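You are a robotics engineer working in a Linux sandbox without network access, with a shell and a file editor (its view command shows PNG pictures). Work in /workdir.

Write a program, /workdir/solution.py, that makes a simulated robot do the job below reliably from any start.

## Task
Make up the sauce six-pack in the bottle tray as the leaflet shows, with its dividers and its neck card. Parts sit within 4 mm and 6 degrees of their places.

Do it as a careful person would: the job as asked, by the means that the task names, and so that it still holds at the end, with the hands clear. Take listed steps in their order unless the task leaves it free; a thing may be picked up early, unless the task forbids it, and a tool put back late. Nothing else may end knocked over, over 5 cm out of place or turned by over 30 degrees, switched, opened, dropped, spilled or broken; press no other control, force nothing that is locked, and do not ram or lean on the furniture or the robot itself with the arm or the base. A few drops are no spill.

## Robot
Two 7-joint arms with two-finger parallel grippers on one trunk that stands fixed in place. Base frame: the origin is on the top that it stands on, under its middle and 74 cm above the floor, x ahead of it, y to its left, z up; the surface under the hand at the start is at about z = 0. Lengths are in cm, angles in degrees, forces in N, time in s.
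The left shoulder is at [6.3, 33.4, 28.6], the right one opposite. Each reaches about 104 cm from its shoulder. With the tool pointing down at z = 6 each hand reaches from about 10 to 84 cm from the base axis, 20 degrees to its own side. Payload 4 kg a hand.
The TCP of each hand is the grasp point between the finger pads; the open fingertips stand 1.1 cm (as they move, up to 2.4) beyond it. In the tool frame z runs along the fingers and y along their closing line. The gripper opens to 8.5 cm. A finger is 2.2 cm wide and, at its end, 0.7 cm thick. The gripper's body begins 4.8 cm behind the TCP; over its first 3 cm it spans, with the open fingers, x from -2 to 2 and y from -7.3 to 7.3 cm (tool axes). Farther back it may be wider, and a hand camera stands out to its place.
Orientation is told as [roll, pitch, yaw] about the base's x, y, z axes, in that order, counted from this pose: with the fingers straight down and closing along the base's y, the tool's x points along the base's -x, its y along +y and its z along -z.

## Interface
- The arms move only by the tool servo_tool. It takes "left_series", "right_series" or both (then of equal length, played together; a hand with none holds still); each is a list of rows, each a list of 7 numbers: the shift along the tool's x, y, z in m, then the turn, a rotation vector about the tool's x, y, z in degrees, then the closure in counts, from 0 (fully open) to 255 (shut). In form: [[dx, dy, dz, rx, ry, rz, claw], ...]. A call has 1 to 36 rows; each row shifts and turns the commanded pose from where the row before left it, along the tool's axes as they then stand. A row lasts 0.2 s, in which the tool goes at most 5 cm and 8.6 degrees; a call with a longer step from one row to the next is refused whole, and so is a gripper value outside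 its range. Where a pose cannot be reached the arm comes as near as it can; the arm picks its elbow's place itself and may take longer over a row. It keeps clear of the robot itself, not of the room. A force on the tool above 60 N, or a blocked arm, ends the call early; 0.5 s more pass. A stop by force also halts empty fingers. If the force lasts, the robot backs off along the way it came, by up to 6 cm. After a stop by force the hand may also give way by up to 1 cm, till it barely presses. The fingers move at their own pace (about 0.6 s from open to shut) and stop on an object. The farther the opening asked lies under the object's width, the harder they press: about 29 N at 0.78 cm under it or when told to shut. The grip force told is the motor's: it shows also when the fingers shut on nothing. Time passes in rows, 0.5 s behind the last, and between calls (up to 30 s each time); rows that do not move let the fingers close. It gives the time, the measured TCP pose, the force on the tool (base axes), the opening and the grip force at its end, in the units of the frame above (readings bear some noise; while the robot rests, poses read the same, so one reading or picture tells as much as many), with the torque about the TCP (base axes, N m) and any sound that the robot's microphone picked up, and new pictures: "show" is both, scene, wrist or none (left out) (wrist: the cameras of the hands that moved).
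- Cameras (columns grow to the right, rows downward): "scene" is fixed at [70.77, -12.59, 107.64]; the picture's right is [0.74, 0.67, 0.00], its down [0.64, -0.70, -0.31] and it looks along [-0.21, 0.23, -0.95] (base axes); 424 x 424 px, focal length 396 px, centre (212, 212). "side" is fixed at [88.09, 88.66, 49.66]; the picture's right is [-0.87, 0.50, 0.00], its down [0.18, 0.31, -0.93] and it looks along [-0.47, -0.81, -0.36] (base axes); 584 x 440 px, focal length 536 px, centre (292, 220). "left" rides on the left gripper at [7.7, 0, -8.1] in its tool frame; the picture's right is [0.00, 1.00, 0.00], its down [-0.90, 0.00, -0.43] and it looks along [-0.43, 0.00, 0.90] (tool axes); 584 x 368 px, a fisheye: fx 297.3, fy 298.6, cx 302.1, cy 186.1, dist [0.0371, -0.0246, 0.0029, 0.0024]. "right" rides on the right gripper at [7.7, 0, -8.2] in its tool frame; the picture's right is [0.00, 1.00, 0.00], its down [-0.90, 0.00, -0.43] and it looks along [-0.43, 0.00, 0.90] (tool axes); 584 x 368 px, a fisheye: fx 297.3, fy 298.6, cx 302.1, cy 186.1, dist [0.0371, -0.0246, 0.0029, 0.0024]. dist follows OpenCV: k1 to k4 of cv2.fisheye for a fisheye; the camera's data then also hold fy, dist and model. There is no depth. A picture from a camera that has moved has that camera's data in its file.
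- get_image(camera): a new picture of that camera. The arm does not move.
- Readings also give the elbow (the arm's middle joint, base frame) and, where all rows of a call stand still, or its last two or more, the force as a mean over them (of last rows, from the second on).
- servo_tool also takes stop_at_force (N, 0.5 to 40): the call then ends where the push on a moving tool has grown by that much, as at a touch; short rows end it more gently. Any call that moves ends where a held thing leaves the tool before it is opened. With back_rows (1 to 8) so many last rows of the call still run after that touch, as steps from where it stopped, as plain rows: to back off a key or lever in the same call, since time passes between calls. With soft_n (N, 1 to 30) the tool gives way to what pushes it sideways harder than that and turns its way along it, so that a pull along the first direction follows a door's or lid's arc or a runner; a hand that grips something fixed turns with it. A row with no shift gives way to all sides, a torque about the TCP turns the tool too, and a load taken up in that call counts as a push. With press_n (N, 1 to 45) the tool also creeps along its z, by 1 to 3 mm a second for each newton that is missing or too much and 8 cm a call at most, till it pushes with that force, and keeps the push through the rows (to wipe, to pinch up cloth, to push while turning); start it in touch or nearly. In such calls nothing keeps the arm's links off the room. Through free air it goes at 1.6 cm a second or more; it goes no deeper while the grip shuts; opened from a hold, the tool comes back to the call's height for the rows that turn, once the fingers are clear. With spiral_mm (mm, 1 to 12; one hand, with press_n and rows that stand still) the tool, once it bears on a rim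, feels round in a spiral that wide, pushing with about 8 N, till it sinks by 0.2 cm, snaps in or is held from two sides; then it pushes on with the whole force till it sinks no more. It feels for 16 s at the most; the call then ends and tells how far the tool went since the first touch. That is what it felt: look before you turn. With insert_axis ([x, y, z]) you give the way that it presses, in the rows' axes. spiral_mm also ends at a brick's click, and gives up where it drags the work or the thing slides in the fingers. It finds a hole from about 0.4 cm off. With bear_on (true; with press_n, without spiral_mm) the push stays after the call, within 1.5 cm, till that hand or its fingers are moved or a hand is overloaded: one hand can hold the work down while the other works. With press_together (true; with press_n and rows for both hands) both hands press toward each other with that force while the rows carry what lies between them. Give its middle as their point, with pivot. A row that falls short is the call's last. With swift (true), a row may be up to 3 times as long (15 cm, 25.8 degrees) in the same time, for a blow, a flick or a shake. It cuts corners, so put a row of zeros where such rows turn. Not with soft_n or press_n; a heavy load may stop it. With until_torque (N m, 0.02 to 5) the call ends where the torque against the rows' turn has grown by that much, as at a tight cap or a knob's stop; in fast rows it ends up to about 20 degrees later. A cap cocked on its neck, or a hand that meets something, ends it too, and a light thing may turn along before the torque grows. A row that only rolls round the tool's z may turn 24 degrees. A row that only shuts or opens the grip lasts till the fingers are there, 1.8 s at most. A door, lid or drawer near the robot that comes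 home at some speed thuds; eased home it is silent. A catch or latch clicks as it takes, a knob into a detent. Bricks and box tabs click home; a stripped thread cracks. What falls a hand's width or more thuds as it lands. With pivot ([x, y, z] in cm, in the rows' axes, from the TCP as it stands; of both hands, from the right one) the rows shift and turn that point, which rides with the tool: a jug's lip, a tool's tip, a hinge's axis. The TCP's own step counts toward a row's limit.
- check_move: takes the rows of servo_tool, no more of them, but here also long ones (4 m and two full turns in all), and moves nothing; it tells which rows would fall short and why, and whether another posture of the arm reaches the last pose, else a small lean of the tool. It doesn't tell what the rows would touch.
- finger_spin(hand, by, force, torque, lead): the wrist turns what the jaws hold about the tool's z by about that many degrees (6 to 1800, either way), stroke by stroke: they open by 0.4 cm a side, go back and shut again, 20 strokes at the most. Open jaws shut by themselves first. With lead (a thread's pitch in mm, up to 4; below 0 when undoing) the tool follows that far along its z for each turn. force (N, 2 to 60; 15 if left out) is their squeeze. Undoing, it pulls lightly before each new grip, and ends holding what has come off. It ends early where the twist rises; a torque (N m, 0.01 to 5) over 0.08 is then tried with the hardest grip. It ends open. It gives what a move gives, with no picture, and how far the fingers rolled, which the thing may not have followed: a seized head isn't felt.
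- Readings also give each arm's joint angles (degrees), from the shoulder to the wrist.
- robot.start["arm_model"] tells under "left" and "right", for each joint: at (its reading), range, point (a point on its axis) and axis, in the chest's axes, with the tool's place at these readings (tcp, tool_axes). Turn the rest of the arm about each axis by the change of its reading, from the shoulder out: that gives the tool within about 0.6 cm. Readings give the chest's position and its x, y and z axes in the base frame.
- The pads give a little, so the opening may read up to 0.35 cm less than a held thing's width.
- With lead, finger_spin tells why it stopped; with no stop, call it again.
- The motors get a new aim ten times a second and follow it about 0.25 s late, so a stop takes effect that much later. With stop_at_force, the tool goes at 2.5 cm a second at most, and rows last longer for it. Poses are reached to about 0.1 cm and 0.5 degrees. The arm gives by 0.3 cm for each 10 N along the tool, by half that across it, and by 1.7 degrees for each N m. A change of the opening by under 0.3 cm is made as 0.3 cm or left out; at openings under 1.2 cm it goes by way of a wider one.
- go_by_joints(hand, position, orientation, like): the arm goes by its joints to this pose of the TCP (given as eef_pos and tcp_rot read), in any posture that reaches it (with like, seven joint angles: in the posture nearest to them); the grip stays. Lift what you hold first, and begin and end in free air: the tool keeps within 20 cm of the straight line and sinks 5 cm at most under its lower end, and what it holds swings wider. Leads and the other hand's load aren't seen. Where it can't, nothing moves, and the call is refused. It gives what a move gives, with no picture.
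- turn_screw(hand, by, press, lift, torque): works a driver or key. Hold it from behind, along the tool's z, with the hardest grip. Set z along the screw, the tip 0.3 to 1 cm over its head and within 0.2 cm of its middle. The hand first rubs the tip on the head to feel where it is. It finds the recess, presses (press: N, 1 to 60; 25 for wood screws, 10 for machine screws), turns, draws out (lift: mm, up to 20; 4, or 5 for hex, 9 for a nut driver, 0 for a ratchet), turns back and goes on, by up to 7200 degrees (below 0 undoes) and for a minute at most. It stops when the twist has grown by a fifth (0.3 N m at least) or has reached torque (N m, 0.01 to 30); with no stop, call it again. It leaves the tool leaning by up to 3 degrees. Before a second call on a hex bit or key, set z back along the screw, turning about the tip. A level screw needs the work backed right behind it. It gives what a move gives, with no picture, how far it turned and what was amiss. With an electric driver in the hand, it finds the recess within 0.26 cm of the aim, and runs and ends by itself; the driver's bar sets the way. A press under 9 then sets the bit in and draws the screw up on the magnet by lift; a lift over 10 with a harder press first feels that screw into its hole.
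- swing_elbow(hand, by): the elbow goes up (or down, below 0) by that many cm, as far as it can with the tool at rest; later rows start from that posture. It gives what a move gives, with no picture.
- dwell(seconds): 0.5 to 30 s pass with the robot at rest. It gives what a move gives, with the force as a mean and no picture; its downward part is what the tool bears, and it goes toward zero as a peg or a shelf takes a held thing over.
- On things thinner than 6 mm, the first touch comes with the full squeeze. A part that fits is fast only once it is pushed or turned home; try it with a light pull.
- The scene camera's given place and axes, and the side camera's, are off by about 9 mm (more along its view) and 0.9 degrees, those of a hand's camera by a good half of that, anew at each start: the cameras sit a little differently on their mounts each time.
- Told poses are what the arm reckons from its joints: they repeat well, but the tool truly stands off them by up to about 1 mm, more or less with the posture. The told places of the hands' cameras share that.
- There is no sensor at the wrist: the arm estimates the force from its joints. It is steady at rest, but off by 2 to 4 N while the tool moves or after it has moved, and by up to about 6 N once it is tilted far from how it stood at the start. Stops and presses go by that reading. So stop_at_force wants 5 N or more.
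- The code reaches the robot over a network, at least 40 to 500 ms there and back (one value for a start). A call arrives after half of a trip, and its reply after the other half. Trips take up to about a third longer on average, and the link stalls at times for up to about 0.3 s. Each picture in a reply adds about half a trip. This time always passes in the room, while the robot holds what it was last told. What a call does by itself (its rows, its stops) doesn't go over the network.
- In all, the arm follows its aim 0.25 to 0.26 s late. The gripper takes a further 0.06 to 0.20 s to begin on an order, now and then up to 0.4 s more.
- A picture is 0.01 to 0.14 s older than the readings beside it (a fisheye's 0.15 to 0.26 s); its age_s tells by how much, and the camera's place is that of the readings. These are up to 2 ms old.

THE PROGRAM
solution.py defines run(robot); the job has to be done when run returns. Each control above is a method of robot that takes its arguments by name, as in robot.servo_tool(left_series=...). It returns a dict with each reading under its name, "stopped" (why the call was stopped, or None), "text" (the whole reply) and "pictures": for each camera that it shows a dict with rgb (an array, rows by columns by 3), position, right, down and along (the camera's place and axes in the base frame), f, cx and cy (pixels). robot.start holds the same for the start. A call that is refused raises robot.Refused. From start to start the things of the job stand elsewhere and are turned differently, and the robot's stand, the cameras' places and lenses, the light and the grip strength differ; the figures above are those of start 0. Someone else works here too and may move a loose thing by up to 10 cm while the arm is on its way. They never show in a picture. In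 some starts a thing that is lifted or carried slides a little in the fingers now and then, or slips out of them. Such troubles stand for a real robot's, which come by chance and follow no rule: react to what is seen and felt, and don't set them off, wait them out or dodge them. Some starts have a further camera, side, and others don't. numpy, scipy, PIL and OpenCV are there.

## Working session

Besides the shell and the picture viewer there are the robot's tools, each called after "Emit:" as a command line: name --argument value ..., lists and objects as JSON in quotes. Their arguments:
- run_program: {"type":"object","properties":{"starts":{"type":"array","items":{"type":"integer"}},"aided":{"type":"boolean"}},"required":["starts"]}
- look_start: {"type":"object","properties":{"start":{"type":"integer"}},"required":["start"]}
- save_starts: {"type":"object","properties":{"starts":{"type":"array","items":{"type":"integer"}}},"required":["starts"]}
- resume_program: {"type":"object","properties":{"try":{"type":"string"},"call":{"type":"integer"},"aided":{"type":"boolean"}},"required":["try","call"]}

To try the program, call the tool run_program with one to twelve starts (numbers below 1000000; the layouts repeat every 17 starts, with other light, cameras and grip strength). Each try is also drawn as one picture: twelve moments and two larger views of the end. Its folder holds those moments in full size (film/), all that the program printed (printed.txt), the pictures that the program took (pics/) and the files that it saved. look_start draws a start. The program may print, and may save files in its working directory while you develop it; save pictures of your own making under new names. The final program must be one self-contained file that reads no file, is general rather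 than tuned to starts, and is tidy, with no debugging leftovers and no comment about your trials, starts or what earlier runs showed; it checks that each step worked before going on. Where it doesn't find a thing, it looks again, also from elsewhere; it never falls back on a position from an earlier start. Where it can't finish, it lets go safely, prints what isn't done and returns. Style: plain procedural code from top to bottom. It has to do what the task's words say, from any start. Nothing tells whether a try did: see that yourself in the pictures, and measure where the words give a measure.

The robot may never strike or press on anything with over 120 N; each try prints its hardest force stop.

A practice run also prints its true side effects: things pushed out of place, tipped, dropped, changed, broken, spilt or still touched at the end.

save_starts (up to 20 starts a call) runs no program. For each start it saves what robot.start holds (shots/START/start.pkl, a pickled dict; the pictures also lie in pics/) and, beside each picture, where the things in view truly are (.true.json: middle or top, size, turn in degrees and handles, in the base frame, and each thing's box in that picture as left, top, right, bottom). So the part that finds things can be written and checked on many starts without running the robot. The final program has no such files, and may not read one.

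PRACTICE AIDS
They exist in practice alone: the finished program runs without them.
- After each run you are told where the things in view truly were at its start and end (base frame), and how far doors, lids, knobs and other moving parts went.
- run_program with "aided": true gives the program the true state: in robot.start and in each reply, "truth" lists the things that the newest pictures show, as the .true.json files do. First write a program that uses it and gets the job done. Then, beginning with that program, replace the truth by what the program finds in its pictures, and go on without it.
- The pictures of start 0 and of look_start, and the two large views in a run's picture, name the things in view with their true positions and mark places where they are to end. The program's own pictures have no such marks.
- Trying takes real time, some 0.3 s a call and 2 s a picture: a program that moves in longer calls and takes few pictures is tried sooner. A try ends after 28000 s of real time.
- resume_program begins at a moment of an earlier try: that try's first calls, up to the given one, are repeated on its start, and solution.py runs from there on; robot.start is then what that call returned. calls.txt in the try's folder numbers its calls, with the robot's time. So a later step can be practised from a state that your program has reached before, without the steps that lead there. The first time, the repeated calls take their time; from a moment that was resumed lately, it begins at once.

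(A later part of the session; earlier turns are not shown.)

Emit:
run_program --starts '[600,601,602,603,604,605,606,607,608,609,610,611]' --aided true

```text
start 600: the program ran to its end; ended at 416 s after 148 calls; force stops 0; side effects: none; picture: runs/027_start600/film.png
truly, at the start (base frame, cm): long divider middle [29.0, 50.0, 3.5], turned -90.0 degrees; short divider middle [21.0, 50.0, 3.5], turned -90.0 degrees; short divider middle [25.0, 50.0, 3.5], turned -90.0 degrees; red sauce bottle middle [41.0, -4.1, 6.5], turned -131.0 degrees; red sauce bottle middle [25.2, -16.4, 6.5], turned -119.0 degrees; green sauce bottle middle [10.7, 11.4, 6.5], turned 173.0 degrees; green sauce bottle middle [7.9, 21.9, 6.5], turned -137.0 degrees; yellow sauce bottle middle [25.2, -8.0, 6.5], turned -39.0 degrees; yellow sauce bottle middle [27.7, 3.9, 6.5], turned -168.0 degrees; neck card middle [6.0, 46.9, 3.2], turned -13.0 degrees; six-pack leaflet middle [47.2, 37.0, 13.3], turned -76.0 degrees; bottle tray middle [20.0, 25.0, 2.6], turned -90.0 degrees
truly, at the end (base frame, cm): long divider middle [26.3, 49.4, 4.4], turned -90.0 degrees; short divider middle [21.0, 50.0, 3.5], turned -90.0 degrees; short divider middle [24.8, 49.7, 3.5], turned -90.0 degrees; red sauce bottle middle [41.0, -4.1, 6.5], turned -131.0 degrees; red sauce bottle middle [25.2, -16.4, 6.5], turned -119.0 degrees; green sauce bottle middle [10.7, 11.4, 6.5], turned 173.0 degrees; green sauce bottle middle [7.9, 21.9, 6.5], turned -137.0 degrees; yellow sauce bottle middle [25.2, -8.0, 6.5], turned -39.0 degrees; yellow sauce bottle middle [27.7, 3.9, 6.5], turned -168.0 degrees; neck card middle [6.0, 46.9, 3.2], turned -13.0 degrees
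Trouble: INJECT 56.
Trouble: the left arm finds no free way.
Trouble: the left arm finds no free way.
Trouble: the left arm finds no free way.
Trouble: the left arm finds no free way.
Trouble: the left arm finds no free way.
Trouble: the left arm finds no free way.
Trouble: the left arm finds no free way.
Trouble: the left arm finds no free way.
Trouble: the left arm finds no free way.
Not in place: long divider, short divider, short divider, green bottle, green bottle, red bottle, red bottle, yellow bottle, yellow bottle, neck card.
t 415.8 calls 148 cpu 172 MB 253

start 601: the program ran to its end; ended at 734 s after 346 calls; force stops 0; side effects: none; picture: runs/027_start601/film.png
truly, at the start (base frame, cm): long divider middle [55.9, 43.1, 3.5], turned -135.0 degrees; short divider middle [50.2, 48.8, 3.5], turned -135.0 degrees; short divider middle [53.0, 46.0, 3.5], turned -135.0 degrees; red sauce bottle middle [23.3, -1.5, 6.5], turned -144.0 degrees; red sauce bottle middle [1.5, 17.0, 6.5], turned 5.0 degrees; green sauce bottle middle [9.9, 8.7, 6.5], turned -35.0 degrees; green sauce bottle middle [22.2, 17.3, 6.5], turned 41.0 degrees; yellow sauce bottle middle [36.9, 20.5, 6.5], turned 95.0 degrees; yellow sauce bottle middle [15.2, 1.1, 6.5], turned 6.0 degrees; neck card middle [27.9, 50.3, 3.2], turned -178.0 degrees; six-pack leaflet middle [50.0, 8.4, 13.3], turned -131.0 degrees; bottle tray middle [31.8, 31.8, 2.6], turned -135.0 degrees
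truly, at the end (base frame, cm): long divider middle [31.9, 31.8, 3.2], turned -135.0 degrees; short divider middle [30.0, 29.9, 3.2], turned -45.0 degrees; short divider middle [33.7, 33.7, 3.2], turned 135.0 degrees; red sauce bottle middle [23.3, -1.5, 6.5], turned -144.0 degrees; red sauce bottle middle [1.5, 17.0, 6.5], turned 5.0 degrees; green sauce bottle middle [9.9, 8.7, 6.5], turned -35.0 degrees; green sauce bottle middle [22.2, 17.3, 6.5], turned 41.0 degrees; yellow sauce bottle middle [36.9, 20.5, 6.5], turned 95.0 degrees; yellow sauce bottle middle [15.2, 1.1, 6.5], turned 6.0 degrees; neck card middle [27.9, 50.3, 3.2], turned -178.0 degrees
Trouble: INJECT 58.
Trouble: the left arm finds no free way.
Trouble: INJECT 187.
Not in place: green bottle, green bottle, red bottle, red bottle, yellow bottle, yellow bottle, neck card.
t 733.5 calls 346 cpu 110 MB 254

start 602: the program ran to its end; ended at 332 s after 112 calls; force stops 0; side effects: none; picture: runs/027_start602/film.png
truly, at the start (base frame, cm): long divider middle [29.0, 50.0, 3.5], turned -90.0 degrees; short divider middle [21.0, 50.0, 3.5], turned -90.0 degrees; short divider middle [25.0, 50.0, 3.5], turned -90.0 degrees; red sauce bottle middle [5.7, 11.7, 6.5], turned 135.0 degrees; red sauce bottle middle [31.7, 21.6, 6.5], turned 45.0 degrees; green sauce bottle middle [15.4, -18.1, 6.5], turned -172.0 degrees; green sauce bottle middle [6.4, 23.7, 6.5], turned 54.0 degrees; yellow sauce bottle middle [32.7, 6.2, 6.5], turned 60.0 degrees; yellow sauce bottle middle [23.1, 5.8, 6.5], turned -71.0 degrees; neck card middle [5.9, 54.8, 3.2], turned 84.0 degrees; six-pack leaflet middle [47.7, 34.9, 13.3], turned -90.0 degrees; bottle tray middle [20.0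, 25.0, 2.6], turned -90.0 degrees
truly, at the end (base frame, cm): long divider middle [27.0, 49.7, 3.8], turned -90.0 degrees; short divider middle [21.0, 50.0, 3.5], turned -90.0 degrees; short divider middle [24.8, 50.0, 3.5], turned -90.0 degrees; red sauce bottle middle [5.7, 11.7, 6.5], turned 135.0 degrees; red sauce bottle middle [31.7, 21.6, 6.5], turned 45.0 degrees; green sauce bottle middle [15.4, -18.1, 6.5], turned -172.0 degrees; green sauce bottle middle [6.4, 23.7, 6.5], turned 54.0 degrees; yellow sauce bottle middle [32.7, 6.2, 6.5], turned 60.0 degrees; yellow sauce bottle middle [23.1, 5.8, 6.5], turned -71.0 degrees; neck card middle [5.9, 54.8, 3.2], turned 84.0 degrees
Trouble: INJECT 55.
Trouble: the left arm finds no free way.
Trouble: the left arm finds no free way.
Trouble: the left arm finds no free way.
Trouble: the left arm finds no free way.
Trouble: the left arm finds no free way.
Trouble: the left arm finds no free way.
Trouble: the left arm finds no free way.
Trouble: the left arm finds no free way.
Trouble: the left arm finds no free way.
Not in place: long divider, short divider, short divider, green bottle, green bottle, red bottle, red bottle, yellow bottle, yellow bottle, neck card.
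t 332.2 calls 112 cpu 224 MB 254

start 603: the program ran to its end; ended at 495 s after 227 calls; force stops 0; side effects: none; picture: runs/027_start603/film.png
truly, at the start (base frame, cm): long divider middle [31.0, -40.0, 3.5], turned 90.0 degrees; short divider middle [39.0, -40.0, 3.5], turned 90.0 degrees; short divider middle [35.0, -40.0, 3.5], turned 90.0 degrees; red sauce bottle middle [56.3, -18.7, 6.5], turned 3.0 degrees; red sauce bottle middle [45.5, 13.7, 6.5], turned 108.0 degrees; green sauce bottle middle [26.6, 24.0, 6.5], turned 4.0 degrees; green sauce bottle middle [36.4, 9.6, 6.5], turned -162.0 degrees; yellow sauce bottle middle [50.9, -3.3, 6.5], turned -47.0 degrees; yellow sauce bottle middle [48.4, 30.6, 6.5], turned -54.0 degrees; neck card middle [49.2, -47.6, 3.2], turned -107.0 degrees; bottle tray middle [40.0, -15.0, 2.6], turned 90.0 degrees; six-pack leaflet middle [20.1, -3.8, 13.3], turned 91.0 degrees
truly, at the end (base frame, cm): long divider middle [39.9, -15.0, 3.2], turned 90.0 degrees; short divider middle [39.8, -17.7, 3.2], turned -180.0 degrees; short divider middle [39.8, -12.3, 3.2], turned -180.0 degrees; red sauce bottle middle [56.3, -18.7, 6.5], turned 3.0 degrees; red sauce bottle middle [45.5, 13.7, 6.5], turned 108.0 degrees; green sauce bottle middle [26.6, 24.0, 6.5], turned 4.0 degrees; green sauce bottle middle [36.4, 9.6, 6.5], turned -162.0 degrees; yellow sauce bottle middle [50.9, -3.3, 6.5], turned -47.0 degrees; yellow sauce bottle middle [48.4, 30.6, 6.5], turned -54.0 degrees; neck card middle [49.2, -47.6, 3.2], turned -107.0 degrees
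Trouble: INJECT 53.
Trouble: the left arm did not arrive (stopped (left hand): the arm was blocked; the commanded pose is now the measured one).
Trouble: INJECT 152.
Not in place: green bottle, green bottle, red bottle, red bottle, yellow bottle, yellow bottle, neck card.
t 495.1 calls 227 cpu 36 MB 254

start 604: the program ran to its end; ended at 657 s after 331 calls; force stops 0; side effects: none; picture: runs/027_start604/film.png
truly, at the start (base frame, cm): long divider middle [55.9, 43.1, 3.5], turned -135.0 degrees; short divider middle [50.2, 48.8, 3.5], turned -135.0 degrees; short divider middle [53.0, 46.0, 3.5], turned -135.0 degrees; red sauce bottle middle [3.9, 21.4, 6.5], turned -69.0 degrees; red sauce bottle middle [43.3, 29.2, 6.5], turned -117.0 degrees; green sauce bottle middle [27.5, 18.2, 6.5], turned 56.0 degrees; green sauce bottle middle [17.4, 18.9, 6.5], turned -143.0 degrees; yellow sauce bottle middle [13.4, 0.2, 6.5], turned 88.0 degrees; yellow sauce bottle middle [3.7, 9.3, 6.5], turned 41.0 degrees; neck card middle [22.8, 44.5, 3.2], turned -118.0 degrees; six-pack leaflet middle [49.0, 7.8, 13.3], turned -136.0 degrees; bottle tray middle [31.8, 31.8, 2.6], turned -135.0 degrees
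truly, at the end (base frame, cm): long divider middle [31.8, 31.7, 3.2], turned 45.0 degrees; short divider middle [33.7, 33.6, 3.2], turned -45.0 degrees; short divider middle [29.9, 29.8, 3.2], turned 135.0 degrees; red sauce bottle middle [3.9, 21.4, 6.5], turned -69.0 degrees; red sauce bottle middle [43.3, 29.2, 6.5], turned -117.0 degrees; green sauce bottle middle [27.5, 18.2, 6.5], turned 56.0 degrees; green sauce bottle middle [17.4, 18.9, 6.5], turned -143.0 degrees; yellow sauce bottle middle [13.4, 0.2, 6.5], turned 88.0 degrees; yellow sauce bottle middle [3.7, 9.3, 6.5], turned 41.0 degrees; neck card middle [22.8, 44.5, 3.2], turned -118.0 degrees
Trouble: INJECT 58.
Trouble: INJECT 183.
Trouble: INJECT 238.
Trouble: INJECT 291.
Not in place: green bottle, green bottle, red bottle, red bottle, yellow bottle, yellow bottle, neck card.
t 656.7 calls 331 cpu 83 MB 254

start 605: the program ran to its end; ended at 769 s after 320 calls; force stops 0; side effects: none; picture: runs/027_start605/film.png
truly, at the start (base frame, cm): long divider middle [29.0, 50.0, 3.5], turned -90.0 degrees; short divider middle [21.0, 50.0, 3.5], turned -90.0 degrees; short divider middle [25.0, 50.0, 3.5], turned -90.0 degrees; red sauce bottle middle [4.7, 14.9, 6.5], turned 84.0 degrees; red sauce bottle middle [24.3, -9.4, 6.5], turned 41.0 degrees; green sauce bottle middle [8.7, 3.1, 6.5], turned 164.0 degrees; green sauce bottle middle [26.3, 7.2, 6.5], turned 10.0 degrees; yellow sauce bottle middle [33.1, 31.3, 6.5], turned -19.0 degrees; yellow sauce bottle middle [45.0, 0.8, 6.5], turned -14.0 degrees; neck card middle [7.8, 47.2, 3.2], turned 175.0 degrees; six-pack leaflet middle [49.4, 35.9, 13.3], turned -87.0 degrees; bottle tray middle [20.0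, 25.0, 2.6], turned -90.0 degrees
truly, at the end (base frame, cm): long divider middle [19.8, 25.1, 3.2], turned 90.0 degrees; short divider middle [19.8, 22.4, 3.2], turned -180.0 degrees; short divider middle [19.9, 27.7, 3.2], turned -180.0 degrees; red sauce bottle middle [4.7, 14.9, 6.5], turned 84.0 degrees; red sauce bottle middle [24.3, -9.4, 6.5], turned 41.0 degrees; green sauce bottle middle [8.7, 3.1, 6.5], turned 164.0 degrees; green sauce bottle middle [26.3, 7.2, 6.5], turned 10.0 degrees; yellow sauce bottle middle [33.1, 31.3, 6.5], turned -19.0 degrees; yellow sauce bottle middle [45.0, 0.8, 6.5], turned -14.0 degrees; neck card middle [7.8, 47.2, 3.2], turned 175.0 degrees
Trouble: INJECT 54.
Trouble: the left arm finds no free way.
Trouble: INJECT 164.
Trouble: INJECT 254.
Not in place: green bottle, green bottle, red bottle, red bottle, yellow bottle, yellow bottle, neck card.
t 768.5 calls 320 cpu 161 MB 256

start 606: the program ran to its end; ended at 809 s after 343 calls; force stops 0; side effects: none; picture: runs/027_start606/film.png
truly, at the start (base frame, cm): long divider middle [14.9, 13.4, 3.5], turned 45.0 degrees; short divider middle [20.5, 7.8, 3.5], turned 45.0 degrees; short divider middle [17.7, 10.6, 3.5], turned 45.0 degrees; red sauce bottle middle [51.7, 30.9, 6.5], turned 114.0 degrees; red sauce bottle middle [55.8, 42.4, 6.5], turned -168.0 degrees; green sauce bottle middle [63.6, 57.8, 6.5], turned 117.0 degrees; green sauce bottle middle [44.0, 15.4, 6.5], turned -177.0 degrees; yellow sauce bottle middle [39.3, 44.3, 6.5], turned 11.0 degrees; yellow sauce bottle middle [69.6, 31.2, 6.5], turned 105.0 degrees; neck card middle [37.3, 2.5, 3.2], turned 143.0 degrees; six-pack leaflet middle [26.3, 53.3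, 13.3], turned 44.0 degrees; bottle tray middle [38.9, 24.7, 2.6], turned 45.0 degrees
truly, at the end (base frame, cm): long divider middle [38.9, 24.7, 3.2], turned 45.0 degrees; short divider middle [18.6, 5.5, 3.5], turned 45.0 degrees; short divider middle [17.5, 6.1, 4.5], turned 45.0 degrees; red sauce bottle middle [51.7, 30.9, 6.5], turned 114.0 degrees; red sauce bottle middle [55.8, 42.4, 6.5], turned -168.0 degrees; green sauce bottle middle [63.6, 57.8, 6.5], turned 117.0 degrees; green sauce bottle middle [44.0, 15.4, 6.5], turned -177.0 degrees; yellow sauce bottle middle [39.3, 44.3, 6.5], turned 11.0 degrees; yellow sauce bottle middle [69.6, 31.2, 6.5], turned 105.0 degrees; neck card middle [37.3, 2.5, 3.2], turned 143.0 degrees
Trouble: the long divider is not in the hand.
Trouble: INJECT 89.
Trouble: INJECT 159.
Trouble: the short divider is not in the hand.
Trouble: the short divider is not in the hand.
Trouble: the right arm finds no free way.
Trouble: the right arm finds no free way.
Trouble: the right arm finds no free way.
Not in place: short divider, short divider, green bottle, green bottle, red bottle, red bottle, yellow bottle, yellow bottle, neck card.
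t 808.9 calls 343 cpu 110 MB 257

start 607: the program ran to its end; ended at 555 s after 280 calls; force stops 0; side effects: none; picture: runs/027_start607/film.png
truly, at the start (base frame, cm): long divider middle [29.0, 50.0, 3.5], turned -90.0 degrees; short divider middle [21.0, 50.0, 3.5], turned -90.0 degrees; short divider middle [25.0, 50.0, 3.5], turned -90.0 degrees; red sauce bottle middle [21.9, -15.3, 6.5], turned -149.0 degrees; red sauce bottle middle [12.8, 4.2, 6.5], turned 54.0 degrees; green sauce bottle middle [41.8, -14.2, 6.5], turned -142.0 degrees; green sauce bottle middle [7.5, 13.3, 6.5], turned 108.0 degrees; yellow sauce bottle middle [2.6, -20.7, 6.5], turned -178.0 degrees; yellow sauce bottle middle [28.5, -6.2, 6.5], turned 97.0 degrees; neck card middle [9.0, 62.4, 3.2], turned 61.0 degrees; six-pack leaflet middle [51.5, 24.5, 13.3], turned -106.0 degrees; bottle tray middle [20.0, 25.0, 2.6], turned -90.0 degrees
truly, at the end (base frame, cm): long divider middle [20.1, 24.9, 3.2], turned 90.0 degrees; short divider middle [20.1, 27.6, 3.2], turned -180.0 degrees; short divider middle [20.1, 22.2, 3.2], turned 0.0 degrees; red sauce bottle middle [21.9, -15.3, 6.5], turned -149.0 degrees; red sauce bottle middle [12.8, 4.2, 6.5], turned 54.0 degrees; green sauce bottle middle [41.8, -14.2, 6.5], turned -142.0 degrees; green sauce bottle middle [7.5, 13.3, 6.5], turned 108.0 degrees; yellow sauce bottle middle [2.6, -20.7, 6.5], turned -178.0 degrees; yellow sauce bottle middle [28.5, -6.2, 6.5], turned 97.0 degrees; neck card middle [9.0, 62.4, 3.2], turned 61.0 degrees
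Trouble: INJECT 58.
Trouble: INJECT 127.
Trouble: the short divider is not in the hand.
Trouble: INJECT 240.
Not in place: green bottle, green bottle, red bottle, red bottle, yellow bottle, yellow bottle, neck card.
t 554.9 calls 280 cpu 58 MB 284

start 608: the simulator could not run this start; take another

start 609: the program ran to its end; ended at 1371 s after 571 calls; force stops 0; side effects: none; picture: runs/027_start609/film.png
truly, at the start (base frame, cm): long divider middle [11.0, 0.0, 3.5], turned 90.0 degrees; short divider middle [19.0, 0.0, 3.5], turned 90.0 degrees; short divider middle [15.0, 0.0, 3.5], turned 90.0 degrees; red sauce bottle middle [18.6, 41.1, 6.5], turned -23.0 degrees; red sauce bottle middle [9.8, 20.6, 6.5], turned -121.0 degrees; green sauce bottle middle [-5.2, 56.7, 6.5], turned 102.0 degrees; green sauce bottle middle [34.7, 27.3, 6.5], turned -62.0 degrees; yellow sauce bottle middle [5.0, 53.8, 6.5], turned 81.0 degrees; yellow sauce bottle middle [16.0, 67.7, 6.5], turned -120.0 degrees; neck card middle [30.4, 2.8, 3.2], turned -14.0 degrees; bottle tray middle [20.0, 25.0, 2.6], turned 90.0 degrees
truly, at the end (base frame, cm): long divider middle [19.9, 25.1, 3.2], turned 90.0 degrees; short divider middle [19.9, 27.8, 3.2], turned 0.0 degrees; short divider middle [20.0, 22.4, 3.2], turned -180.0 degrees; red sauce bottle middle [18.6, 41.1, 6.5], turned -23.0 degrees; red sauce bottle middle [9.8, 20.6, 6.5], turned -121.0 degrees; green sauce bottle middle [-5.2, 56.7, 6.5], turned 102.0 degrees; green sauce bottle middle [34.7, 27.3, 6.5], turned -62.0 degrees; yellow sauce bottle middle [5.0, 53.8, 6.5], turned 81.0 degrees; yellow sauce bottle middle [16.0, 67.7, 6.5], turned -120.0 degrees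; neck card middle [30.0, -15.0, 3.2], turned -90.0 degrees
Trouble: INJECT 56.
Trouble: INJECT 157.
Trouble: INJECT 422.
Trouble: INJECT 454.
Not in place: green bottle, green bottle, red bottle, red bottle, yellow bottle, yellow bottle, neck card.
t 1370.4 calls 571 cpu 155 MB 253

start 610: the program ran to its end; ended at 730 s after 374 calls; force stops 0; side effects: none; picture: runs/027_start610/film.png
truly, at the start (base frame, cm): long divider middle [29.0, 50.0, 3.5], turned -90.0 degrees; short divider middle [21.0, 50.0, 3.5], turned -90.0 degrees; short divider middle [25.0, 50.0, 3.5], turned -90.0 degrees; red sauce bottle middle [17.3, -1.0, 6.5], turned 74.0 degrees; red sauce bottle middle [20.3, 8.8, 6.5], turned -90.0 degrees; green sauce bottle middle [27.3, 7.3, 6.5], turned 88.0 degrees; green sauce bottle middle [8.8, 14.3, 6.5], turned 78.0 degrees; yellow sauce bottle middle [35.1, 0.0, 6.5], turned -32.0 degrees; yellow sauce bottle middle [20.4, -9.9, 6.5], turned 20.0 degrees; neck card middle [8.7, 47.9, 3.2], turned 96.0 degrees; six-pack leaflet middle [46.9, 32.8, 13.3], turned -94.0 degrees; bottle tray middle [20.0, 25.0, 2.6], turned -90.0 degrees
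truly, at the end (base frame, cm): long divider middle [19.8, 25.0, 3.2], turned 90.0 degrees; short divider middle [19.8, 27.6, 3.2], turned -180.0 degrees; short divider middle [19.8, 22.4, 3.2], turned -180.0 degrees; red sauce bottle middle [17.3, -1.0, 6.5], turned 74.0 degrees; red sauce bottle middle [20.3, 8.8, 6.5], turned -90.0 degrees; green sauce bottle middle [27.3, 7.3, 6.5], turned 88.0 degrees; green sauce bottle middle [8.8, 14.3, 6.5], turned 78.0 degrees; yellow sauce bottle middle [35.1, 0.0, 6.5], turned -32.0 degrees; yellow sauce bottle middle [20.4, -9.9, 6.5], turned 20.0 degrees; neck card middle [8.7, 47.9, 3.2], turned 96.0 degrees
Trouble: INJECT 57.
Trouble: INJECT 125.
Trouble: INJECT 160.
Trouble: INJECT 191.
Trouble: the short divider is not in the hand.
Trouble: INJECT 317.
Not in place: green bottle, green bottle, red bottle, red bottle, yellow bottle, yellow bottle, neck card.
t 729.6 calls 374 cpu 263 MB 285

start 611: the program ran to its end; ended at 1250 s after 524 calls; force stops 0; side effects: none; picture: runs/027_start611/film.png
truly, at the start (base frame, cm): long divider middle [29.0, 50.0, 3.5], turned -90.0 degrees; short divider middle [21.0, 50.0, 3.5], turned -90.0 degrees; short divider middle [25.0, 50.0, 3.5], turned -90.0 degrees; red sauce bottle middle [34.5, 2.0, 6.5], turned -74.0 degrees; red sauce bottle middle [16.3, 7.9, 6.5], turned -44.0 degrees; green sauce bottle middle [21.3, -14.9, 6.5], turned 36.0 degrees; green sauce bottle middle [27.0, 2.0, 6.5], turned 104.0 degrees; yellow sauce bottle middle [31.6, 20.7, 6.5], turned -118.0 degrees; yellow sauce bottle middle [22.0, -6.3, 6.5], turned -95.0 degrees; neck card middle [9.6, 49.7, 3.2], turned -77.0 degrees; six-pack leaflet middle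 [49.1, 30.9, 13.3], turned -84.0 degrees; bottle tray middle [20.0, 25.0, 2.6], turned -90.0 degrees
truly, at the end (base frame, cm): long divider middle [19.8, 25.2, 3.2], turned -90.0 degrees; short divider middle [19.9, 27.8, 3.2], turned 180.0 degrees; short divider middle [19.8, 22.5, 3.2], turned 180.0 degrees; red sauce bottle middle [34.5, 2.0, 6.5], turned -74.0 degrees; red sauce bottle middle [16.3, 7.9, 6.5], turned -44.0 degrees; green sauce bottle middle [21.3, -14.9, 6.5], turned 36.0 degrees; green sauce bottle middle [27.0, 2.0, 6.5], turned 104.0 degrees; yellow sauce bottle middle [31.6, 20.7, 6.5], turned -118.0 degrees; yellow sauce bottle middle [22.0, -6.3, 6.5], turned -95.0 degrees; neck card middle [9.6, 49.7, 3.2], turned -77.0 degrees
Trouble: INJECT 56.
Trouble: INJECT 152.
Trouble: the hand met something on its way to the short divider.
Trouble: INJECT 459.
Trouble: the short divider is not in the hand.
Not in place: green bottle, green bottle, red bottle, red bottle, yellow bottle, yellow bottle, neck card.
t 1249.5 calls 524 cpu 201 MB 254
```

```bash
cd /workdir; for s in 600 602 606; do echo "### $s"; grep -v '    fitted' runs/027_start$s/log.txt | tail -n +16 | grep -v 'set_grip\|========\|evidence' | cut -c1-210 | head -${N:-34}; done
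```

```text
### 600
[ 107.9 c40] plan_step -> left cost 5.6 grip 0.3,2.6 lean 30 to [20.06 24.99  0.3 ] lean 0 | long at [28.88 50.19  3.5 ] yaw 90.0 lean 0 err [-0.12  0.19  0.  ] dyaw 0.0 tilt 0 (0.2s)
[ 126.3 c48] approach -> (True, 'long at [29.03 50.13  3.5 ] yaw 90.0 lean 0 err [0.03 0.13 0.  ] dyaw -0.0 tilt 0') (0.7s)
[ 133.5 c52] take -> 0.28 (0.0s)
[ 135.4 c53] INJECT lean long 0.7
[ 139.9 c56] PRINT Trouble: INJECT 56.
[ 139.9 c56] free_hands 
[ 145.7 c61] find_again long LOST at [26.92 52.    9.3 ] yaw -90.1 lean 11 err [0.52 2.5  4.9 ] dyaw -0.1 tilt 38
[ 161.9 c71] locate -> (True, [24, 25, 26, 27, 28, 29]) (2.8s)
[ 161.9 c71] find_again -> long at [26.36 49.55  4.46] yaw -89.9 lean 39 err [-0.04  0.05  0.06] dyaw 0.1 tilt 38 (5.5s)
[ 161.9 c71] plan_step -> left cost 15.7 grip 0.3,2.0 lean 20 to [55.  5.  0.] lean 0 | long at [26.36 49.55  4.46] yaw -89.9 lean 39 err [-0.04  0.05  0.06] dyaw 0.1 tilt 38 (65.8s)
[ 207.2 c79] approach -> (False, 'long at [26.45 49.17  3.79] yaw -90.6 lean 38 err [ 0.05 -0.33 -0.61] dyaw -0.6 tilt 38') (0.6s)
[ 207.2 c79] plan_step -> left cost 18.7 grip 0.3,2.0 lean 35 to [ 50. -15.  13.] lean 45 | long at [26.45 49.17  3.79] yaw -90.6 lean 38 err [ 0.05 -0.33 -0.61] dyaw -0.6 tilt 38 ONWARD right cost 9.4 grip 0.3
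[ 222.0 c84]   GONE [34, 35, 36] green at [10.77 11.43  6.45] yaw -2.7 lean 0 err [ 0.07  0.03 -0.05] dyaw 0.0 tilt 0 (45.51183319091797, 28.43811798095703)
[ 222.0 c84]   GONE [34, 35, 36] red at [41.07 -4.17  6.45] yaw 1.8 lean 0 err [ 0.07 -0.07 -0.05] dyaw 0.0 tilt 0 (23.932641983032227, 13.711793899536133)
[ 222.0 c84]   GONE [34, 35, 36] short at [24.55 50.01  3.5 ] yaw 89.7 lean 0 err [-0.25  0.01  0.  ] dyaw -0.3 tilt 7 (0.1401910036802292, 3.4296011924743652)
[ 222.0 c84] approach -> (False, 'long at [26.45 49.17  3.79] yaw -90.6 lean 38 err [ 0.05 -0.33 -0.61] dyaw -0.6 tilt 38') (0.6s)
[ 226.8 c86] find_again green LOST at [10.77 11.43  6.45] yaw -2.7 lean 0 err [ 0.07  0.03 -0.05] dyaw 0.0 tilt 0
[ 250.4 c98] locate -> (True, [37, 38, 39, 40, 41, 42]) (1.7s)
[ 250.4 c98] find_again -> green at [10.82 11.45  6.45] yaw -1.1 lean 0 err [ 0.12  0.05 -0.05] dyaw 0.0 tilt 0 (5.2s)
[ 257.4 c100] find_again red LOST at [41.07 -4.17  6.45] yaw 1.8 lean 0 err [ 0.07 -0.07 -0.05] dyaw 0.0 tilt 0
[ 276.8 c110] locate -> (True, [43, 44, 45, 46, 47, 48]) (1.9s)
[ 276.8 c110] find_again -> red at [41.09 -4.07  6.45] yaw 0.0 lean 0 err [ 0.09  0.03 -0.05] dyaw 0.0 tilt 0 (4.2s)
[ 284.2 c112] find_again short LOST at [24.55 50.01  3.5 ] yaw 89.7 lean 0 err [-0.25  0.01  0.  ] dyaw -0.3 tilt 7
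[ 303.8 c122] locate -> (True, [49, 50, 51, 52, 53, 54]) (2.3s)
[ 303.8 c122] find_again -> short at [25.02 50.03  2.87] yaw 91.6 lean 8 err [ 0.22  0.03 -0.63] dyaw 1.6 tilt 7 (5.1s)
[ 303.8 c122] plan_step -> left cost 19.1 grip 0.3,2.0 lean 35 to [ 50. -15.  13.] lean 45 | long at [26.37 49.57  4.42] yaw -89.9 lean 39 err [-0.03  0.07  0.02] dyaw 0.1 tilt 38 ONWARD right cost 12.8 grip 0.
[ 335.1 c130] approach -> (True, 'long at [26.38 49.23  4.1 ] yaw -90.2 lean 37 err [-0.02 -0.27 -0.3 ] dyaw -0.2 tilt 38') (0.7s)
[ 342.9 c134] take -> 0.32 (0.0s)
[ 342.9 c134] PRINT Trouble: the left arm finds no free way.
[ 342.9 c134] free_hands 
[ 349.7 c135] put_aside 
[ 349.7 c135] put_aside TROUBLE the left arm finds no free way
[ 349.7 c135] free_hands TROUBLE the left arm finds no free way
[ 349.7 c135] PRINT Trouble: the left arm finds no free way.
### 602
[ 102.5 c39] plan_step -> left cost 5.6 grip 0.3,2.6 lean 30 to [20.   25.06  0.3 ] lean 0 | long at [28.94 50.26  3.5 ] yaw 90.1 lean 0 err [-0.06  0.26  0.  ] dyaw 0.1 tilt 0 (0.2s)
[ 119.8 c47] approach -> (True, 'long at [29.19 50.15  3.5 ] yaw 89.3 lean 0 err [0.19 0.15 0.  ] dyaw -0.7 tilt 0') (0.7s)
[ 126.9 c51] take -> 0.28 (0.0s)
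[ 127.7 c52] INJECT drop long 0.02
[ 131.2 c55] PRINT Trouble: INJECT 55.
[ 131.2 c55] free_hands 
[ 136.3 c60] find_again long LOST at [29.14 50.18 12.6 ] yaw -90.6 lean 0 err [2.14 0.48 8.8 ] dyaw -0.6 tilt 49
[ 150.8 c70] locate -> (True, [24, 25, 26, 27, 28, 29]) (2.9s)
[ 150.8 c70] find_again -> long at [26.98 49.68  3.79] yaw -89.9 lean 50 err [-0.02 -0.02 -0.01] dyaw 0.1 tilt 49 (5.6s)
[ 150.8 c70] plan_step -> left cost 19.6 grip 0.3,2.0 lean 35 to [ 40. -15.  13.] lean 45 | long at [26.98 49.68  3.79] yaw -89.9 lean 50 err [-0.02 -0.02 -0.01] dyaw 0.1 tilt 49 ONWARD right cost 10.0 grip 0.3
[ 193.7 c78] approach -> (False, 'long at [27.01 50.31  4.21] yaw -89.5 lean 47 err [0.01 0.61 0.41] dyaw 0.5 tilt 49') (0.7s)
[ 193.7 c78] plan_step -> left cost 18.1 grip 0.3,2.0 lean 35 to [ 40. -15.  13.] lean 45 | long at [27.01 50.31  4.21] yaw -89.5 lean 47 err [0.01 0.61 0.41] dyaw 0.5 tilt 49 ONWARD right cost 10.0 grip 0.3,2.
[ 230.5 c86] approach -> (False, 'long at [27.13 49.68  3.85] yaw -90.0 lean 46 err [ 0.13 -0.02  0.05] dyaw 0.0 tilt 49') (0.8s)
[ 230.5 c86] plan_step -> left cost 18.5 grip 0.3,2.0 lean 35 to [ 40. -15.  13.] lean 45 | long at [27.13 49.68  3.85] yaw -90.0 lean 46 err [ 0.13 -0.02  0.05] dyaw 0.0 tilt 49 ONWARD right cost 10.0 grip 0.3
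[ 266.9 c94] approach -> (True, 'long at [27.11 49.62  3.77] yaw -90.0 lean 47 err [ 0.11 -0.08 -0.03] dyaw -0.0 tilt 49') (0.7s)
[ 274.2 c98] take -> 0.28 (0.0s)
[ 274.2 c98] PRINT Trouble: the left arm finds no free way.
[ 274.2 c98] free_hands 
[ 280.3 c99] put_aside 
[ 280.3 c99] put_aside TROUBLE the left arm finds no free way
[ 280.3 c99] free_hands TROUBLE the left arm finds no free way
[ 280.3 c99] PRINT Trouble: the left arm finds no free way.
[ 280.3 c99] free_hands 
[ 285.2 c100] put_aside 
[ 285.2 c100] put_aside TROUBLE the left arm finds no free way
[ 285.2 c100] free_hands TROUBLE the left arm finds no free way
[ 285.2 c100] PRINT Trouble: the left arm finds no free way.
[ 285.2 c100] free_hands 
[ 290.1 c101] put_aside 
[ 290.1 c101] put_aside TROUBLE the left arm finds no free way
[ 290.1 c101] free_hands TROUBLE the left arm finds no free way
[ 290.1 c101] PRINT Trouble: the left arm finds no free way.
[ 290.1 c101] free_hands 
[ 295.1 c102] put_aside 
### 606
[ 127.6 c40] plan_step -> right cost 2.6 grip 0.3,2.6 lean 0 to [38.94 24.75  0.3 ] lean 0 | long at [14.75 13.57  3.5 ] yaw 44.8 lean 0 err [-0.15  0.17  0.  ] dyaw -0.2 tilt 0 (0.3s)
[ 157.0 c52] approach -> (True, 'long at [14.81 13.47  3.5 ] yaw 44.8 lean 0 err [-0.09  0.07  0.  ] dyaw -0.2 tilt 0') (0.6s)
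[ 163.5 c56]   stopped servo_tool stopped in row 3 (right hand): the held thing left the tool; the commanded pose is now the measured one
[ 164.9 c56] take TROUBLE the long divider is not in the hand
[ 164.9 c56] PRINT Trouble: the long divider is not in the hand.
[ 164.9 c56] free_hands 
[ 171.3 c61] find_again long LOST at [14.78 13.48  9.39] yaw -135.1 lean 0 err [-0.02  0.08  5.89] dyaw -0.1 tilt 1
[ 195.1 c73] locate -> (True, [24, 25, 26, 27, 28, 29]) (2.7s)
[ 195.1 c73] find_again -> long at [14.81 13.39  3.5 ] yaw 44.8 lean 0 err [-0.09 -0.01  0.  ] dyaw -0.2 tilt 1 (7.6s)
[ 195.1 c73] plan_step -> right cost 1.4 grip 0.3,2.6 lean 0 to [38.94 24.75  0.3 ] lean 0 | long at [14.81 13.39  3.5 ] yaw 44.8 lean 0 err [-0.09 -0.01  0.  ] dyaw -0.2 tilt 1 (0.3s)
[ 212.4 c81] approach -> (True, 'long at [14.83 13.36  3.5 ] yaw 44.9 lean 0 err [-0.07 -0.04  0.  ] dyaw -0.1 tilt 1') (0.7s)
[ 221.6 c85] take -> 0.26 (0.0s)
[ 223.6 c86] INJECT lean long 0.43
[ 228.4 c89] PRINT Trouble: INJECT 89.
[ 228.4 c89] free_hands 
[ 234.5 c94] find_again long LOST at [16.58 12.29 10.01] yaw 44.9 lean 11 err [-0.42  0.29  5.71] dyaw -0.1 tilt 39
[ 255.4 c105] locate -> (True, [34, 35, 36, 37, 38, 39]) (2.8s)
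[ 255.4 c105] find_again -> long at [16.98 11.97  4.34] yaw 44.9 lean 38 err [-0.02 -0.03  0.04] dyaw -0.1 tilt 39 (5.6s)
[ 255.4 c105] plan_step -> left cost 16.4 grip 0.3,2.0 lean 20 to [50.  0. 13.] lean 45 | long at [16.98 11.97  4.34] yaw 44.9 lean 38 err [-0.02 -0.03  0.04] dyaw -0.1 tilt 39 ONWARD right cost 9.7 grip 0.3,2.
[ 292.3 c116] approach -> (True, 'long at [17.   12.08  3.96] yaw 45.2 lean 37 err [ 0.    0.08 -0.34] dyaw 0.2 tilt 39') (0.8s)
[ 300.5 c120] take -> 0.33 (0.0s)
[ 345.6 c134] take -> 0.26 (0.0s)
[ 356.7 c137] aim_at_tray -> [ 0.01  0.04 -0.    0.01  0.    0.07] (0.1s)
[ 362.6 c139] lower -> (True, array([-0.09,  0.03, -0.28, -0.01,  0.3 , -0.08]), [2.0, -0.4, 5.4]) (0.0s)
[ 367.8 c143] sits_right -> (True, 45, 'long at [38.94 24.75  3.2 ] yaw 45.0 lean 0 err [ 0.04  0.05 -0.  ] dyaw -0.0 tilt 0') (0.1s)
[ 367.8 c143] plan_step -> right cost 3.1 grip 0.3,2.6 lean 0 to [37.06 22.87  0.3 ] lean 0 | short at [18.02 10.37  3.5 ] yaw 45.2 lean 0 err [ 0.22 -0.03  0.  ] dyaw 0.2 tilt 7 (0.5s)
[ 379.4 c151] approach -> (True, 'short at [17.85 10.36  3.5 ] yaw 43.3 lean 0 err [ 0.05 -0.04 -0.  ] dyaw -1.7 tilt 7') (0.7s)
[ 387.0 c155] take -> 0.26 (0.0s)
[ 389.0 c156] INJECT lean short 1.11
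[ 393.8 c159] PRINT Trouble: INJECT 159.
[ 393.8 c159] free_hands 
[ 400.2 c164] find_again short LOST at [19.68  8.52  9.99] yaw 43.3 lean 11 err [-0.22  0.02  5.49] dyaw -1.7 tilt 32
[ 420.5 c174] locate -> (True, [50, 51, 52, 53, 54, 55]) (2.2s)
[ 420.5 c174] find_again -> short at [19.89  8.43  4.55] yaw 45.2 lean 33 err [-0.01 -0.07  0.05] dyaw 0.2 tilt 32 (4.7s)
```

```bash
cd /workdir && f(){ grep -v '    fitted' runs/027_start$1/log.txt | tail -n +16 | grep -v 'set_grip\|========\|evidence\|locate ->\|free_hands\|aim_at_tray\|find_again [a-z]* LOST\|PRINT Trouble: INJ' | sed -e 's/; the commanded.*//' -e 's/ dyaw [-0-9.]*//g' -e 's/  */ /g' | cut -c1-${2:-175}; }; f 606 | tail -n +22; echo; echo "### 603"; f 603
```

```text
[ 420.5 c174] find_again -> short at [19.89 8.43 4.55] yaw 45.2 lean 33 err [-0.01 -0.07 0.05] tilt 32 (4.7s)
[ 420.5 c174] plan_step -> DRAG right [-2.47 -2.48 0. ] short at [19.89 8.43 4.55] yaw 45.2 lean 33 err [-0.01 -0.07 0.05] tilt 32 (0.7s)
[ 445.6 c182] approach -> (True, 'short at [19.81 8.52 4.63] yaw 45.0 lean 32 err [-0.09 0.02 0.13] tilt 32') (0.7s)
[ 454.8 c186] drag -> short LOST at [17.35 6.04 4.63] yaw 45.0 lean 32 err [ 0.05 -0.16 0.23] tilt 36 (0.0s)
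[ 483.9 c198] find_again -> short at [17.24 6.08 4.54] yaw 45.1 lean 36 err [-0.06 -0.12 0.14] tilt 36 (4.9s)
[ 483.9 c198] plan_step -> left cost 16.0 grip 0.3,2.0 lean 20 to [50. 0. 13.] lean 45 | short at [17.24 6.08 4.54] yaw 45.1 lean 36 err [-0.06 -0.12 0.14] tilt 36 ONWARD righ
[ 521.3 c209] approach -> (False, 'short at [17.37 6.27 4.16] yaw 43.6 lean 34 err [ 0.07 0.07 -0.24] tilt 36') (0.7s)
[ 521.3 c209] plan_step -> left cost 14.5 grip 0.3,2.0 lean 20 to [50. 0. 13.] lean 45 | short at [17.37 6.27 4.16] yaw 43.6 lean 34 err [ 0.07 0.07 -0.24] tilt 36 ONWARD righ
[ 535.1 c219] approach -> (True, 'short at [17.35 6.25 4.24] yaw 43.8 lean 35 err [ 0.05 0.05 -0.16] tilt 36') (0.7s)
[ 546.0 c222] take TROUBLE the short divider is not in the hand
[ 546.0 c222] PRINT Trouble: the short divider is not in the hand.
[ 570.5 c237] find_again -> short at [17.43 6.11 4.5 ] yaw 45.1 lean 32 err [ 0.03 0.01 -0. ] tilt 34 (4.3s)
[ 570.5 c237] plan_step -> left cost 14.3 grip 0.3,2.0 lean 20 to [50. 0. 13.] lean 45 | short at [17.43 6.11 4.5 ] yaw 45.1 lean 32 err [ 0.03 0.01 -0. ] tilt 34 ONWARD right
[ 591.6 c245] approach -> (False, 'short at [17.73 5.9 4.07] yaw 45.2 lean 23 err [ 0.33 -0.2 -0.43] tilt 34') (0.6s)
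[ 591.6 c245] plan_step -> left cost 12.9 grip 0.3,2.0 lean 20 to [50. 0. 13.] lean 45 | short at [17.73 5.9 4.07] yaw 45.2 lean 23 err [ 0.33 -0.2 -0.43] tilt 34 ONWARD right
[ 603.8 c253] approach -> (False, 'short LOST at [17.73 5.9 4.07] yaw 45.2 lean 23 err [ 0.33 -0.2 -0.43] tilt 34') (0.5s)
[ 625.5 c265] find_again -> short at [17.44 6.08 4.52] yaw 45.2 lean 33 err [ 0.04 -0.02 0.02] tilt 34 (4.5s)
[ 625.5 c265] plan_step -> left cost 14.4 grip 0.3,2.0 lean 20 to [50. 0. 13.] lean 45 | short at [17.44 6.08 4.52] yaw 45.2 lean 33 err [ 0.04 -0.02 0.02] tilt 34 ONWARD righ
[ 645.6 c273] approach -> (True, 'short at [17.48 6.23 4.3 ] yaw 43.7 lean 33 err [ 0.08 0.13 -0.2 ] tilt 34') (0.6s)
[ 656.5 c276] take TROUBLE the short divider is not in the hand
[ 656.5 c276] PRINT Trouble: the short divider is not in the hand.
[ 681.5 c291] find_again -> short at [17.63 6.03 4.45] yaw 45.1 lean 33 err [ 0.13 -0.07 -0.05] tilt 32 (4.3s)
[ 681.5 c291] plan_step -> left cost 14.4 grip 0.3,2.0 lean 20 to [50. 0. 13.] lean 45 | short at [17.63 6.03 4.45] yaw 45.1 lean 33 err [ 0.13 -0.07 -0.05] tilt 32 ONWARD rig
[ 702.6 c299] approach -> (False, 'short at [17.83 5.79 4.32] yaw 45.1 lean 25 err [ 0.33 -0.31 -0.18] tilt 32') (0.5s)
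[ 702.6 c299] plan_step -> left cost 13.0 grip 0.3,2.0 lean 20 to [50. 0. 13.] lean 45 | short at [17.83 5.79 4.32] yaw 45.1 lean 25 err [ 0.33 -0.31 -0.18] tilt 32 ONWARD rig
[ 714.6 c307] approach -> (False, 'short LOST at [17.83 5.79 4.32] yaw 45.1 lean 25 err [ 0.33 -0.31 -0.18] tilt 32') (0.6s)
[ 736.4 c319] find_again -> short at [17.55 6.06 4.53] yaw 45.2 lean 33 err [ 0.05 -0.04 0.03] tilt 32 (4.3s)
[ 736.4 c319] plan_step -> left cost 14.3 grip 0.3,2.0 lean 20 to [50. 0. 13.] lean 45 | short at [17.55 6.06 4.53] yaw 45.2 lean 33 err [ 0.05 -0.04 0.03] tilt 32 ONWARD righ
[ 749.5 c324] GONE [118, 119, 120] short at [20.44 6.52 3.4 ] yaw 45.0 lean 0 err [ 1.84 1.02 -0.1 ] tilt 7 (2.71087908744812, 5.822795867919922)
[ 749.5 c324] approach -> (False, 'short at [17.55 6.06 4.53] yaw 45.2 lean 33 err [ 0.05 -0.04 0.03] tilt 32') (0.5s)
[ 771.3 c336] find_again -> short at [18.44 5.53 2.62] yaw 45.3 lean 9 err [-0.16 0.03 -0.88] tilt 7 (4.1s)
[ 771.3 c336] plan_step -> right cost 19.7 grip 5.8,7.4 lean 90 to [50. 0. 13.] lean 45 | short at [17.59 6.05 4.51] yaw 45.1 lean 33 err [ 0.09 -0.05 0.01] tilt 32 ONWARD lef
[ 788.2 c339] approach TROUBLE the right arm finds no free way
[ 788.2 c339] PRINT Trouble: the right arm finds no free way.
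[ 788.2 c339] plan_step -> right cost 18.7 grip 5.8,7.4 lean 90 to [50. 0. 13.] lean 45 | short at [17.59 6.05 4.51] yaw 45.1 lean 33 err [ 0.09 -0.05 0.01] tilt 32 ONWARD lef
[ 796.0 c340] approach TROUBLE the right arm finds no free way
[ 796.0 c340] PRINT Trouble: the right arm finds no free way.
[ 796.0 c340] plan_step -> right cost 18.7 grip 5.8,7.4 lean 90 to [50. 0. 13.] lean 45 | short at [17.59 6.05 4.51] yaw 45.1 lean 33 err [ 0.09 -0.05 0.01] tilt 32 ONWARD lef
[ 803.7 c341] approach TROUBLE the right arm finds no free way
[ 803.7 c341] PRINT Trouble: the right arm finds no free way.
[ 808.9 c343] PRINT Not in place: short divider, short divider, green bottle, green bottle, red bottle, red bottle, yellow bottle, yellow bottle, neck card.

### 603
[ 103.7 c37] plan_step -> right cost 1.9 grip 0.3,2.6 lean 0 to [ 39.97 -15. 0.3 ] lean 0 | long at [ 31.08 -39.94 3.5 ] yaw 89.8 lean 0 err [0.08 0.06 0. ] tilt 0 (0.4s)
[ 117.3 c45] approach -> (True, 'long at [ 30.96 -39.97 3.5 ] yaw 90.1 lean 0 err [-0.04 0.03 0. ] tilt 0') (0.6s)
[ 124.6 c49] take -> 0.29 (0.0s)
[ 126.5 c50] INJECT lean long 0.35
[ 155.3 c68] find_again -> long at [ 33.43 -39.86 4.34] yaw 90.0 lean 40 err [-0.07 0.04 0.04] tilt 40 (5.6s)
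[ 155.3 c68] plan_step -> left cost 17.6 grip 0.3,2.0 lean 20 to [40. 0. 20.] lean 45 | long at [ 33.43 -39.86 4.34] yaw 90.0 lean 40 err [-0.07 0.04 0.04] tilt 40 ONWARD righ
[ 194.4 c81] approach -> (True, 'long at [ 33.22 -39.72 3.88] yaw 90.0 lean 38 err [-0.28 0.18 -0.42] tilt 40') (0.8s)
[ 202.4 c85] take -> 0.29 (0.0s)
[ 229.0 c96] stopped go_by_joints stopped (left hand): the arm was blocked
[ 231.3 c96] take TROUBLE the left arm did not arrive (stopped (left hand): the arm was blocked
[ 231.3 c96] PRINT Trouble: the left arm did not arrive (stopped (left hand): the arm was blocked
[ 233.8 c99] stopped servo_tool stopped in row 2 (left hand): the held thing left the tool
[ 261.9 c113] find_again -> long at [48.65 -5.28 2.86] yaw 122.1 lean 10 err [-0.05 -0.08 -0.04] tilt 10 (5.5s)
[ 261.9 c113] plan_step -> left cost 4.4 grip 0.3,2.6 lean 0 to [ 39.97 -15. 0.3 ] lean 0 | long at [48.65 -5.28 2.86] yaw 122.1 lean 10 err [-0.05 -0.08 -0.04] tilt 10 (0.2s)
[ 283.4 c121] approach -> (True, 'long at [48.56 -5.19 2.93] yaw 121.9 lean 10 err [-0.14 0.01 0.03] tilt 10') (0.8s)
[ 291.3 c125] take -> 0.29 (0.0s)
[ 298.7 c129] lower -> (True, array([-0.03, -0.02, -0.03, -0.1 , 0.2 , -0.24]), [-0.1, 1.0, 1.1]) (0.0s)
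[ 302.7 c133] sits_right -> (True, 45, 'long at [ 39.97 -15. 3.2 ] yaw 90.1 lean 0 err [ 0.07 0.1 -0. ] tilt 0') (0.2s)
[ 302.7 c133] plan_step -> right cost 4.2 grip 0.3,2.6 lean 0 to [ 39.97 -17.65 0.3 ] lean 0 | short at [ 39.01 -40.19 3.5 ] yaw 89.3 lean 0 err [ 0.01 -0.19 0. ] tilt 0 (0.4s
[ 327.0 c144] approach -> (True, 'short at [ 39.19 -39.95 3.5 ] yaw 88.2 lean 0 err [0.19 0.05 0. ] tilt 0') (0.7s)
[ 334.7 c148] take -> 0.29 (0.0s)
[ 335.8 c149] INJECT drop short 0.5
[ 362.9 c167] find_again -> short at [ 42.39 -39.45 1.66] yaw -90.8 lean 112 err [-0.01 0.05 0.16] tilt 111 (5.1s)
[ 362.9 c167] plan_step -> right cost 14.0 grip 5.8,7.2 lean 90 to [40. 0. 20.] lean 45 | short at [ 42.39 -39.45 1.66] yaw -90.8 lean 112 err [-0.01 0.05 0.16] tilt 111 ONWAR
[ 380.5 c175] approach -> (True, 'short at [ 42.4 -39.59 1.72] yaw -90.3 lean 112 err [-0. -0.09 0.22] tilt 111') (0.7s)
[ 388.8 c179] take -> 5.79 (0.0s)
[ 422.3 c191] take -> 0.29 (0.0s)
[ 432.7 c195] lower -> (True, array([ 0.03, 0.01, 0.03, 0. , -0.3 , 0.31]), [-0.1, -0.1, 1.0]) (0.0s)
[ 437.8 c199] sits_right -> (True, 61, 'short at [ 39.97 -17.65 3.2 ] yaw -179.9 lean 0 err [ 0.17 0.05 -0. ] tilt 0') (0.1s)
[ 437.8 c199] plan_step -> right cost 4.8 grip 0.3,2.6 lean 0 to [ 39.96 -12.35 0.3 ] lean 0 | short at [ 35.13 -40.07 2.89] yaw 90.9 lean 8 err [-0.17 -0.07 -0.61] tilt 7 (0.
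[ 461.9 c210] approach -> (True, 'short at [ 35.2 -40.14 3.33] yaw 89.4 lean 10 err [-0.1 -0.14 -0.17] tilt 7') (0.6s)
[ 469.6 c214] take -> 0.29 (0.0s)
[ 480.1 c219] lower -> (True, array([-0. , -0.04, 0.05, -0.3 , 0.1 , 0. ]), [2.1, -1.0, 2.7]) (0.0s)
[ 484.2 c223] sits_right -> (True, 67, 'short at [ 39.96 -12.35 3.2 ] yaw -179.9 lean 0 err [ 0.16 -0.05 -0. ] tilt 0') (0.2s)
[ 495.1 c227] PRINT Not in place: green bottle, green bottle, red bottle, red bottle, yellow bottle, yellow bottle, neck card.
```

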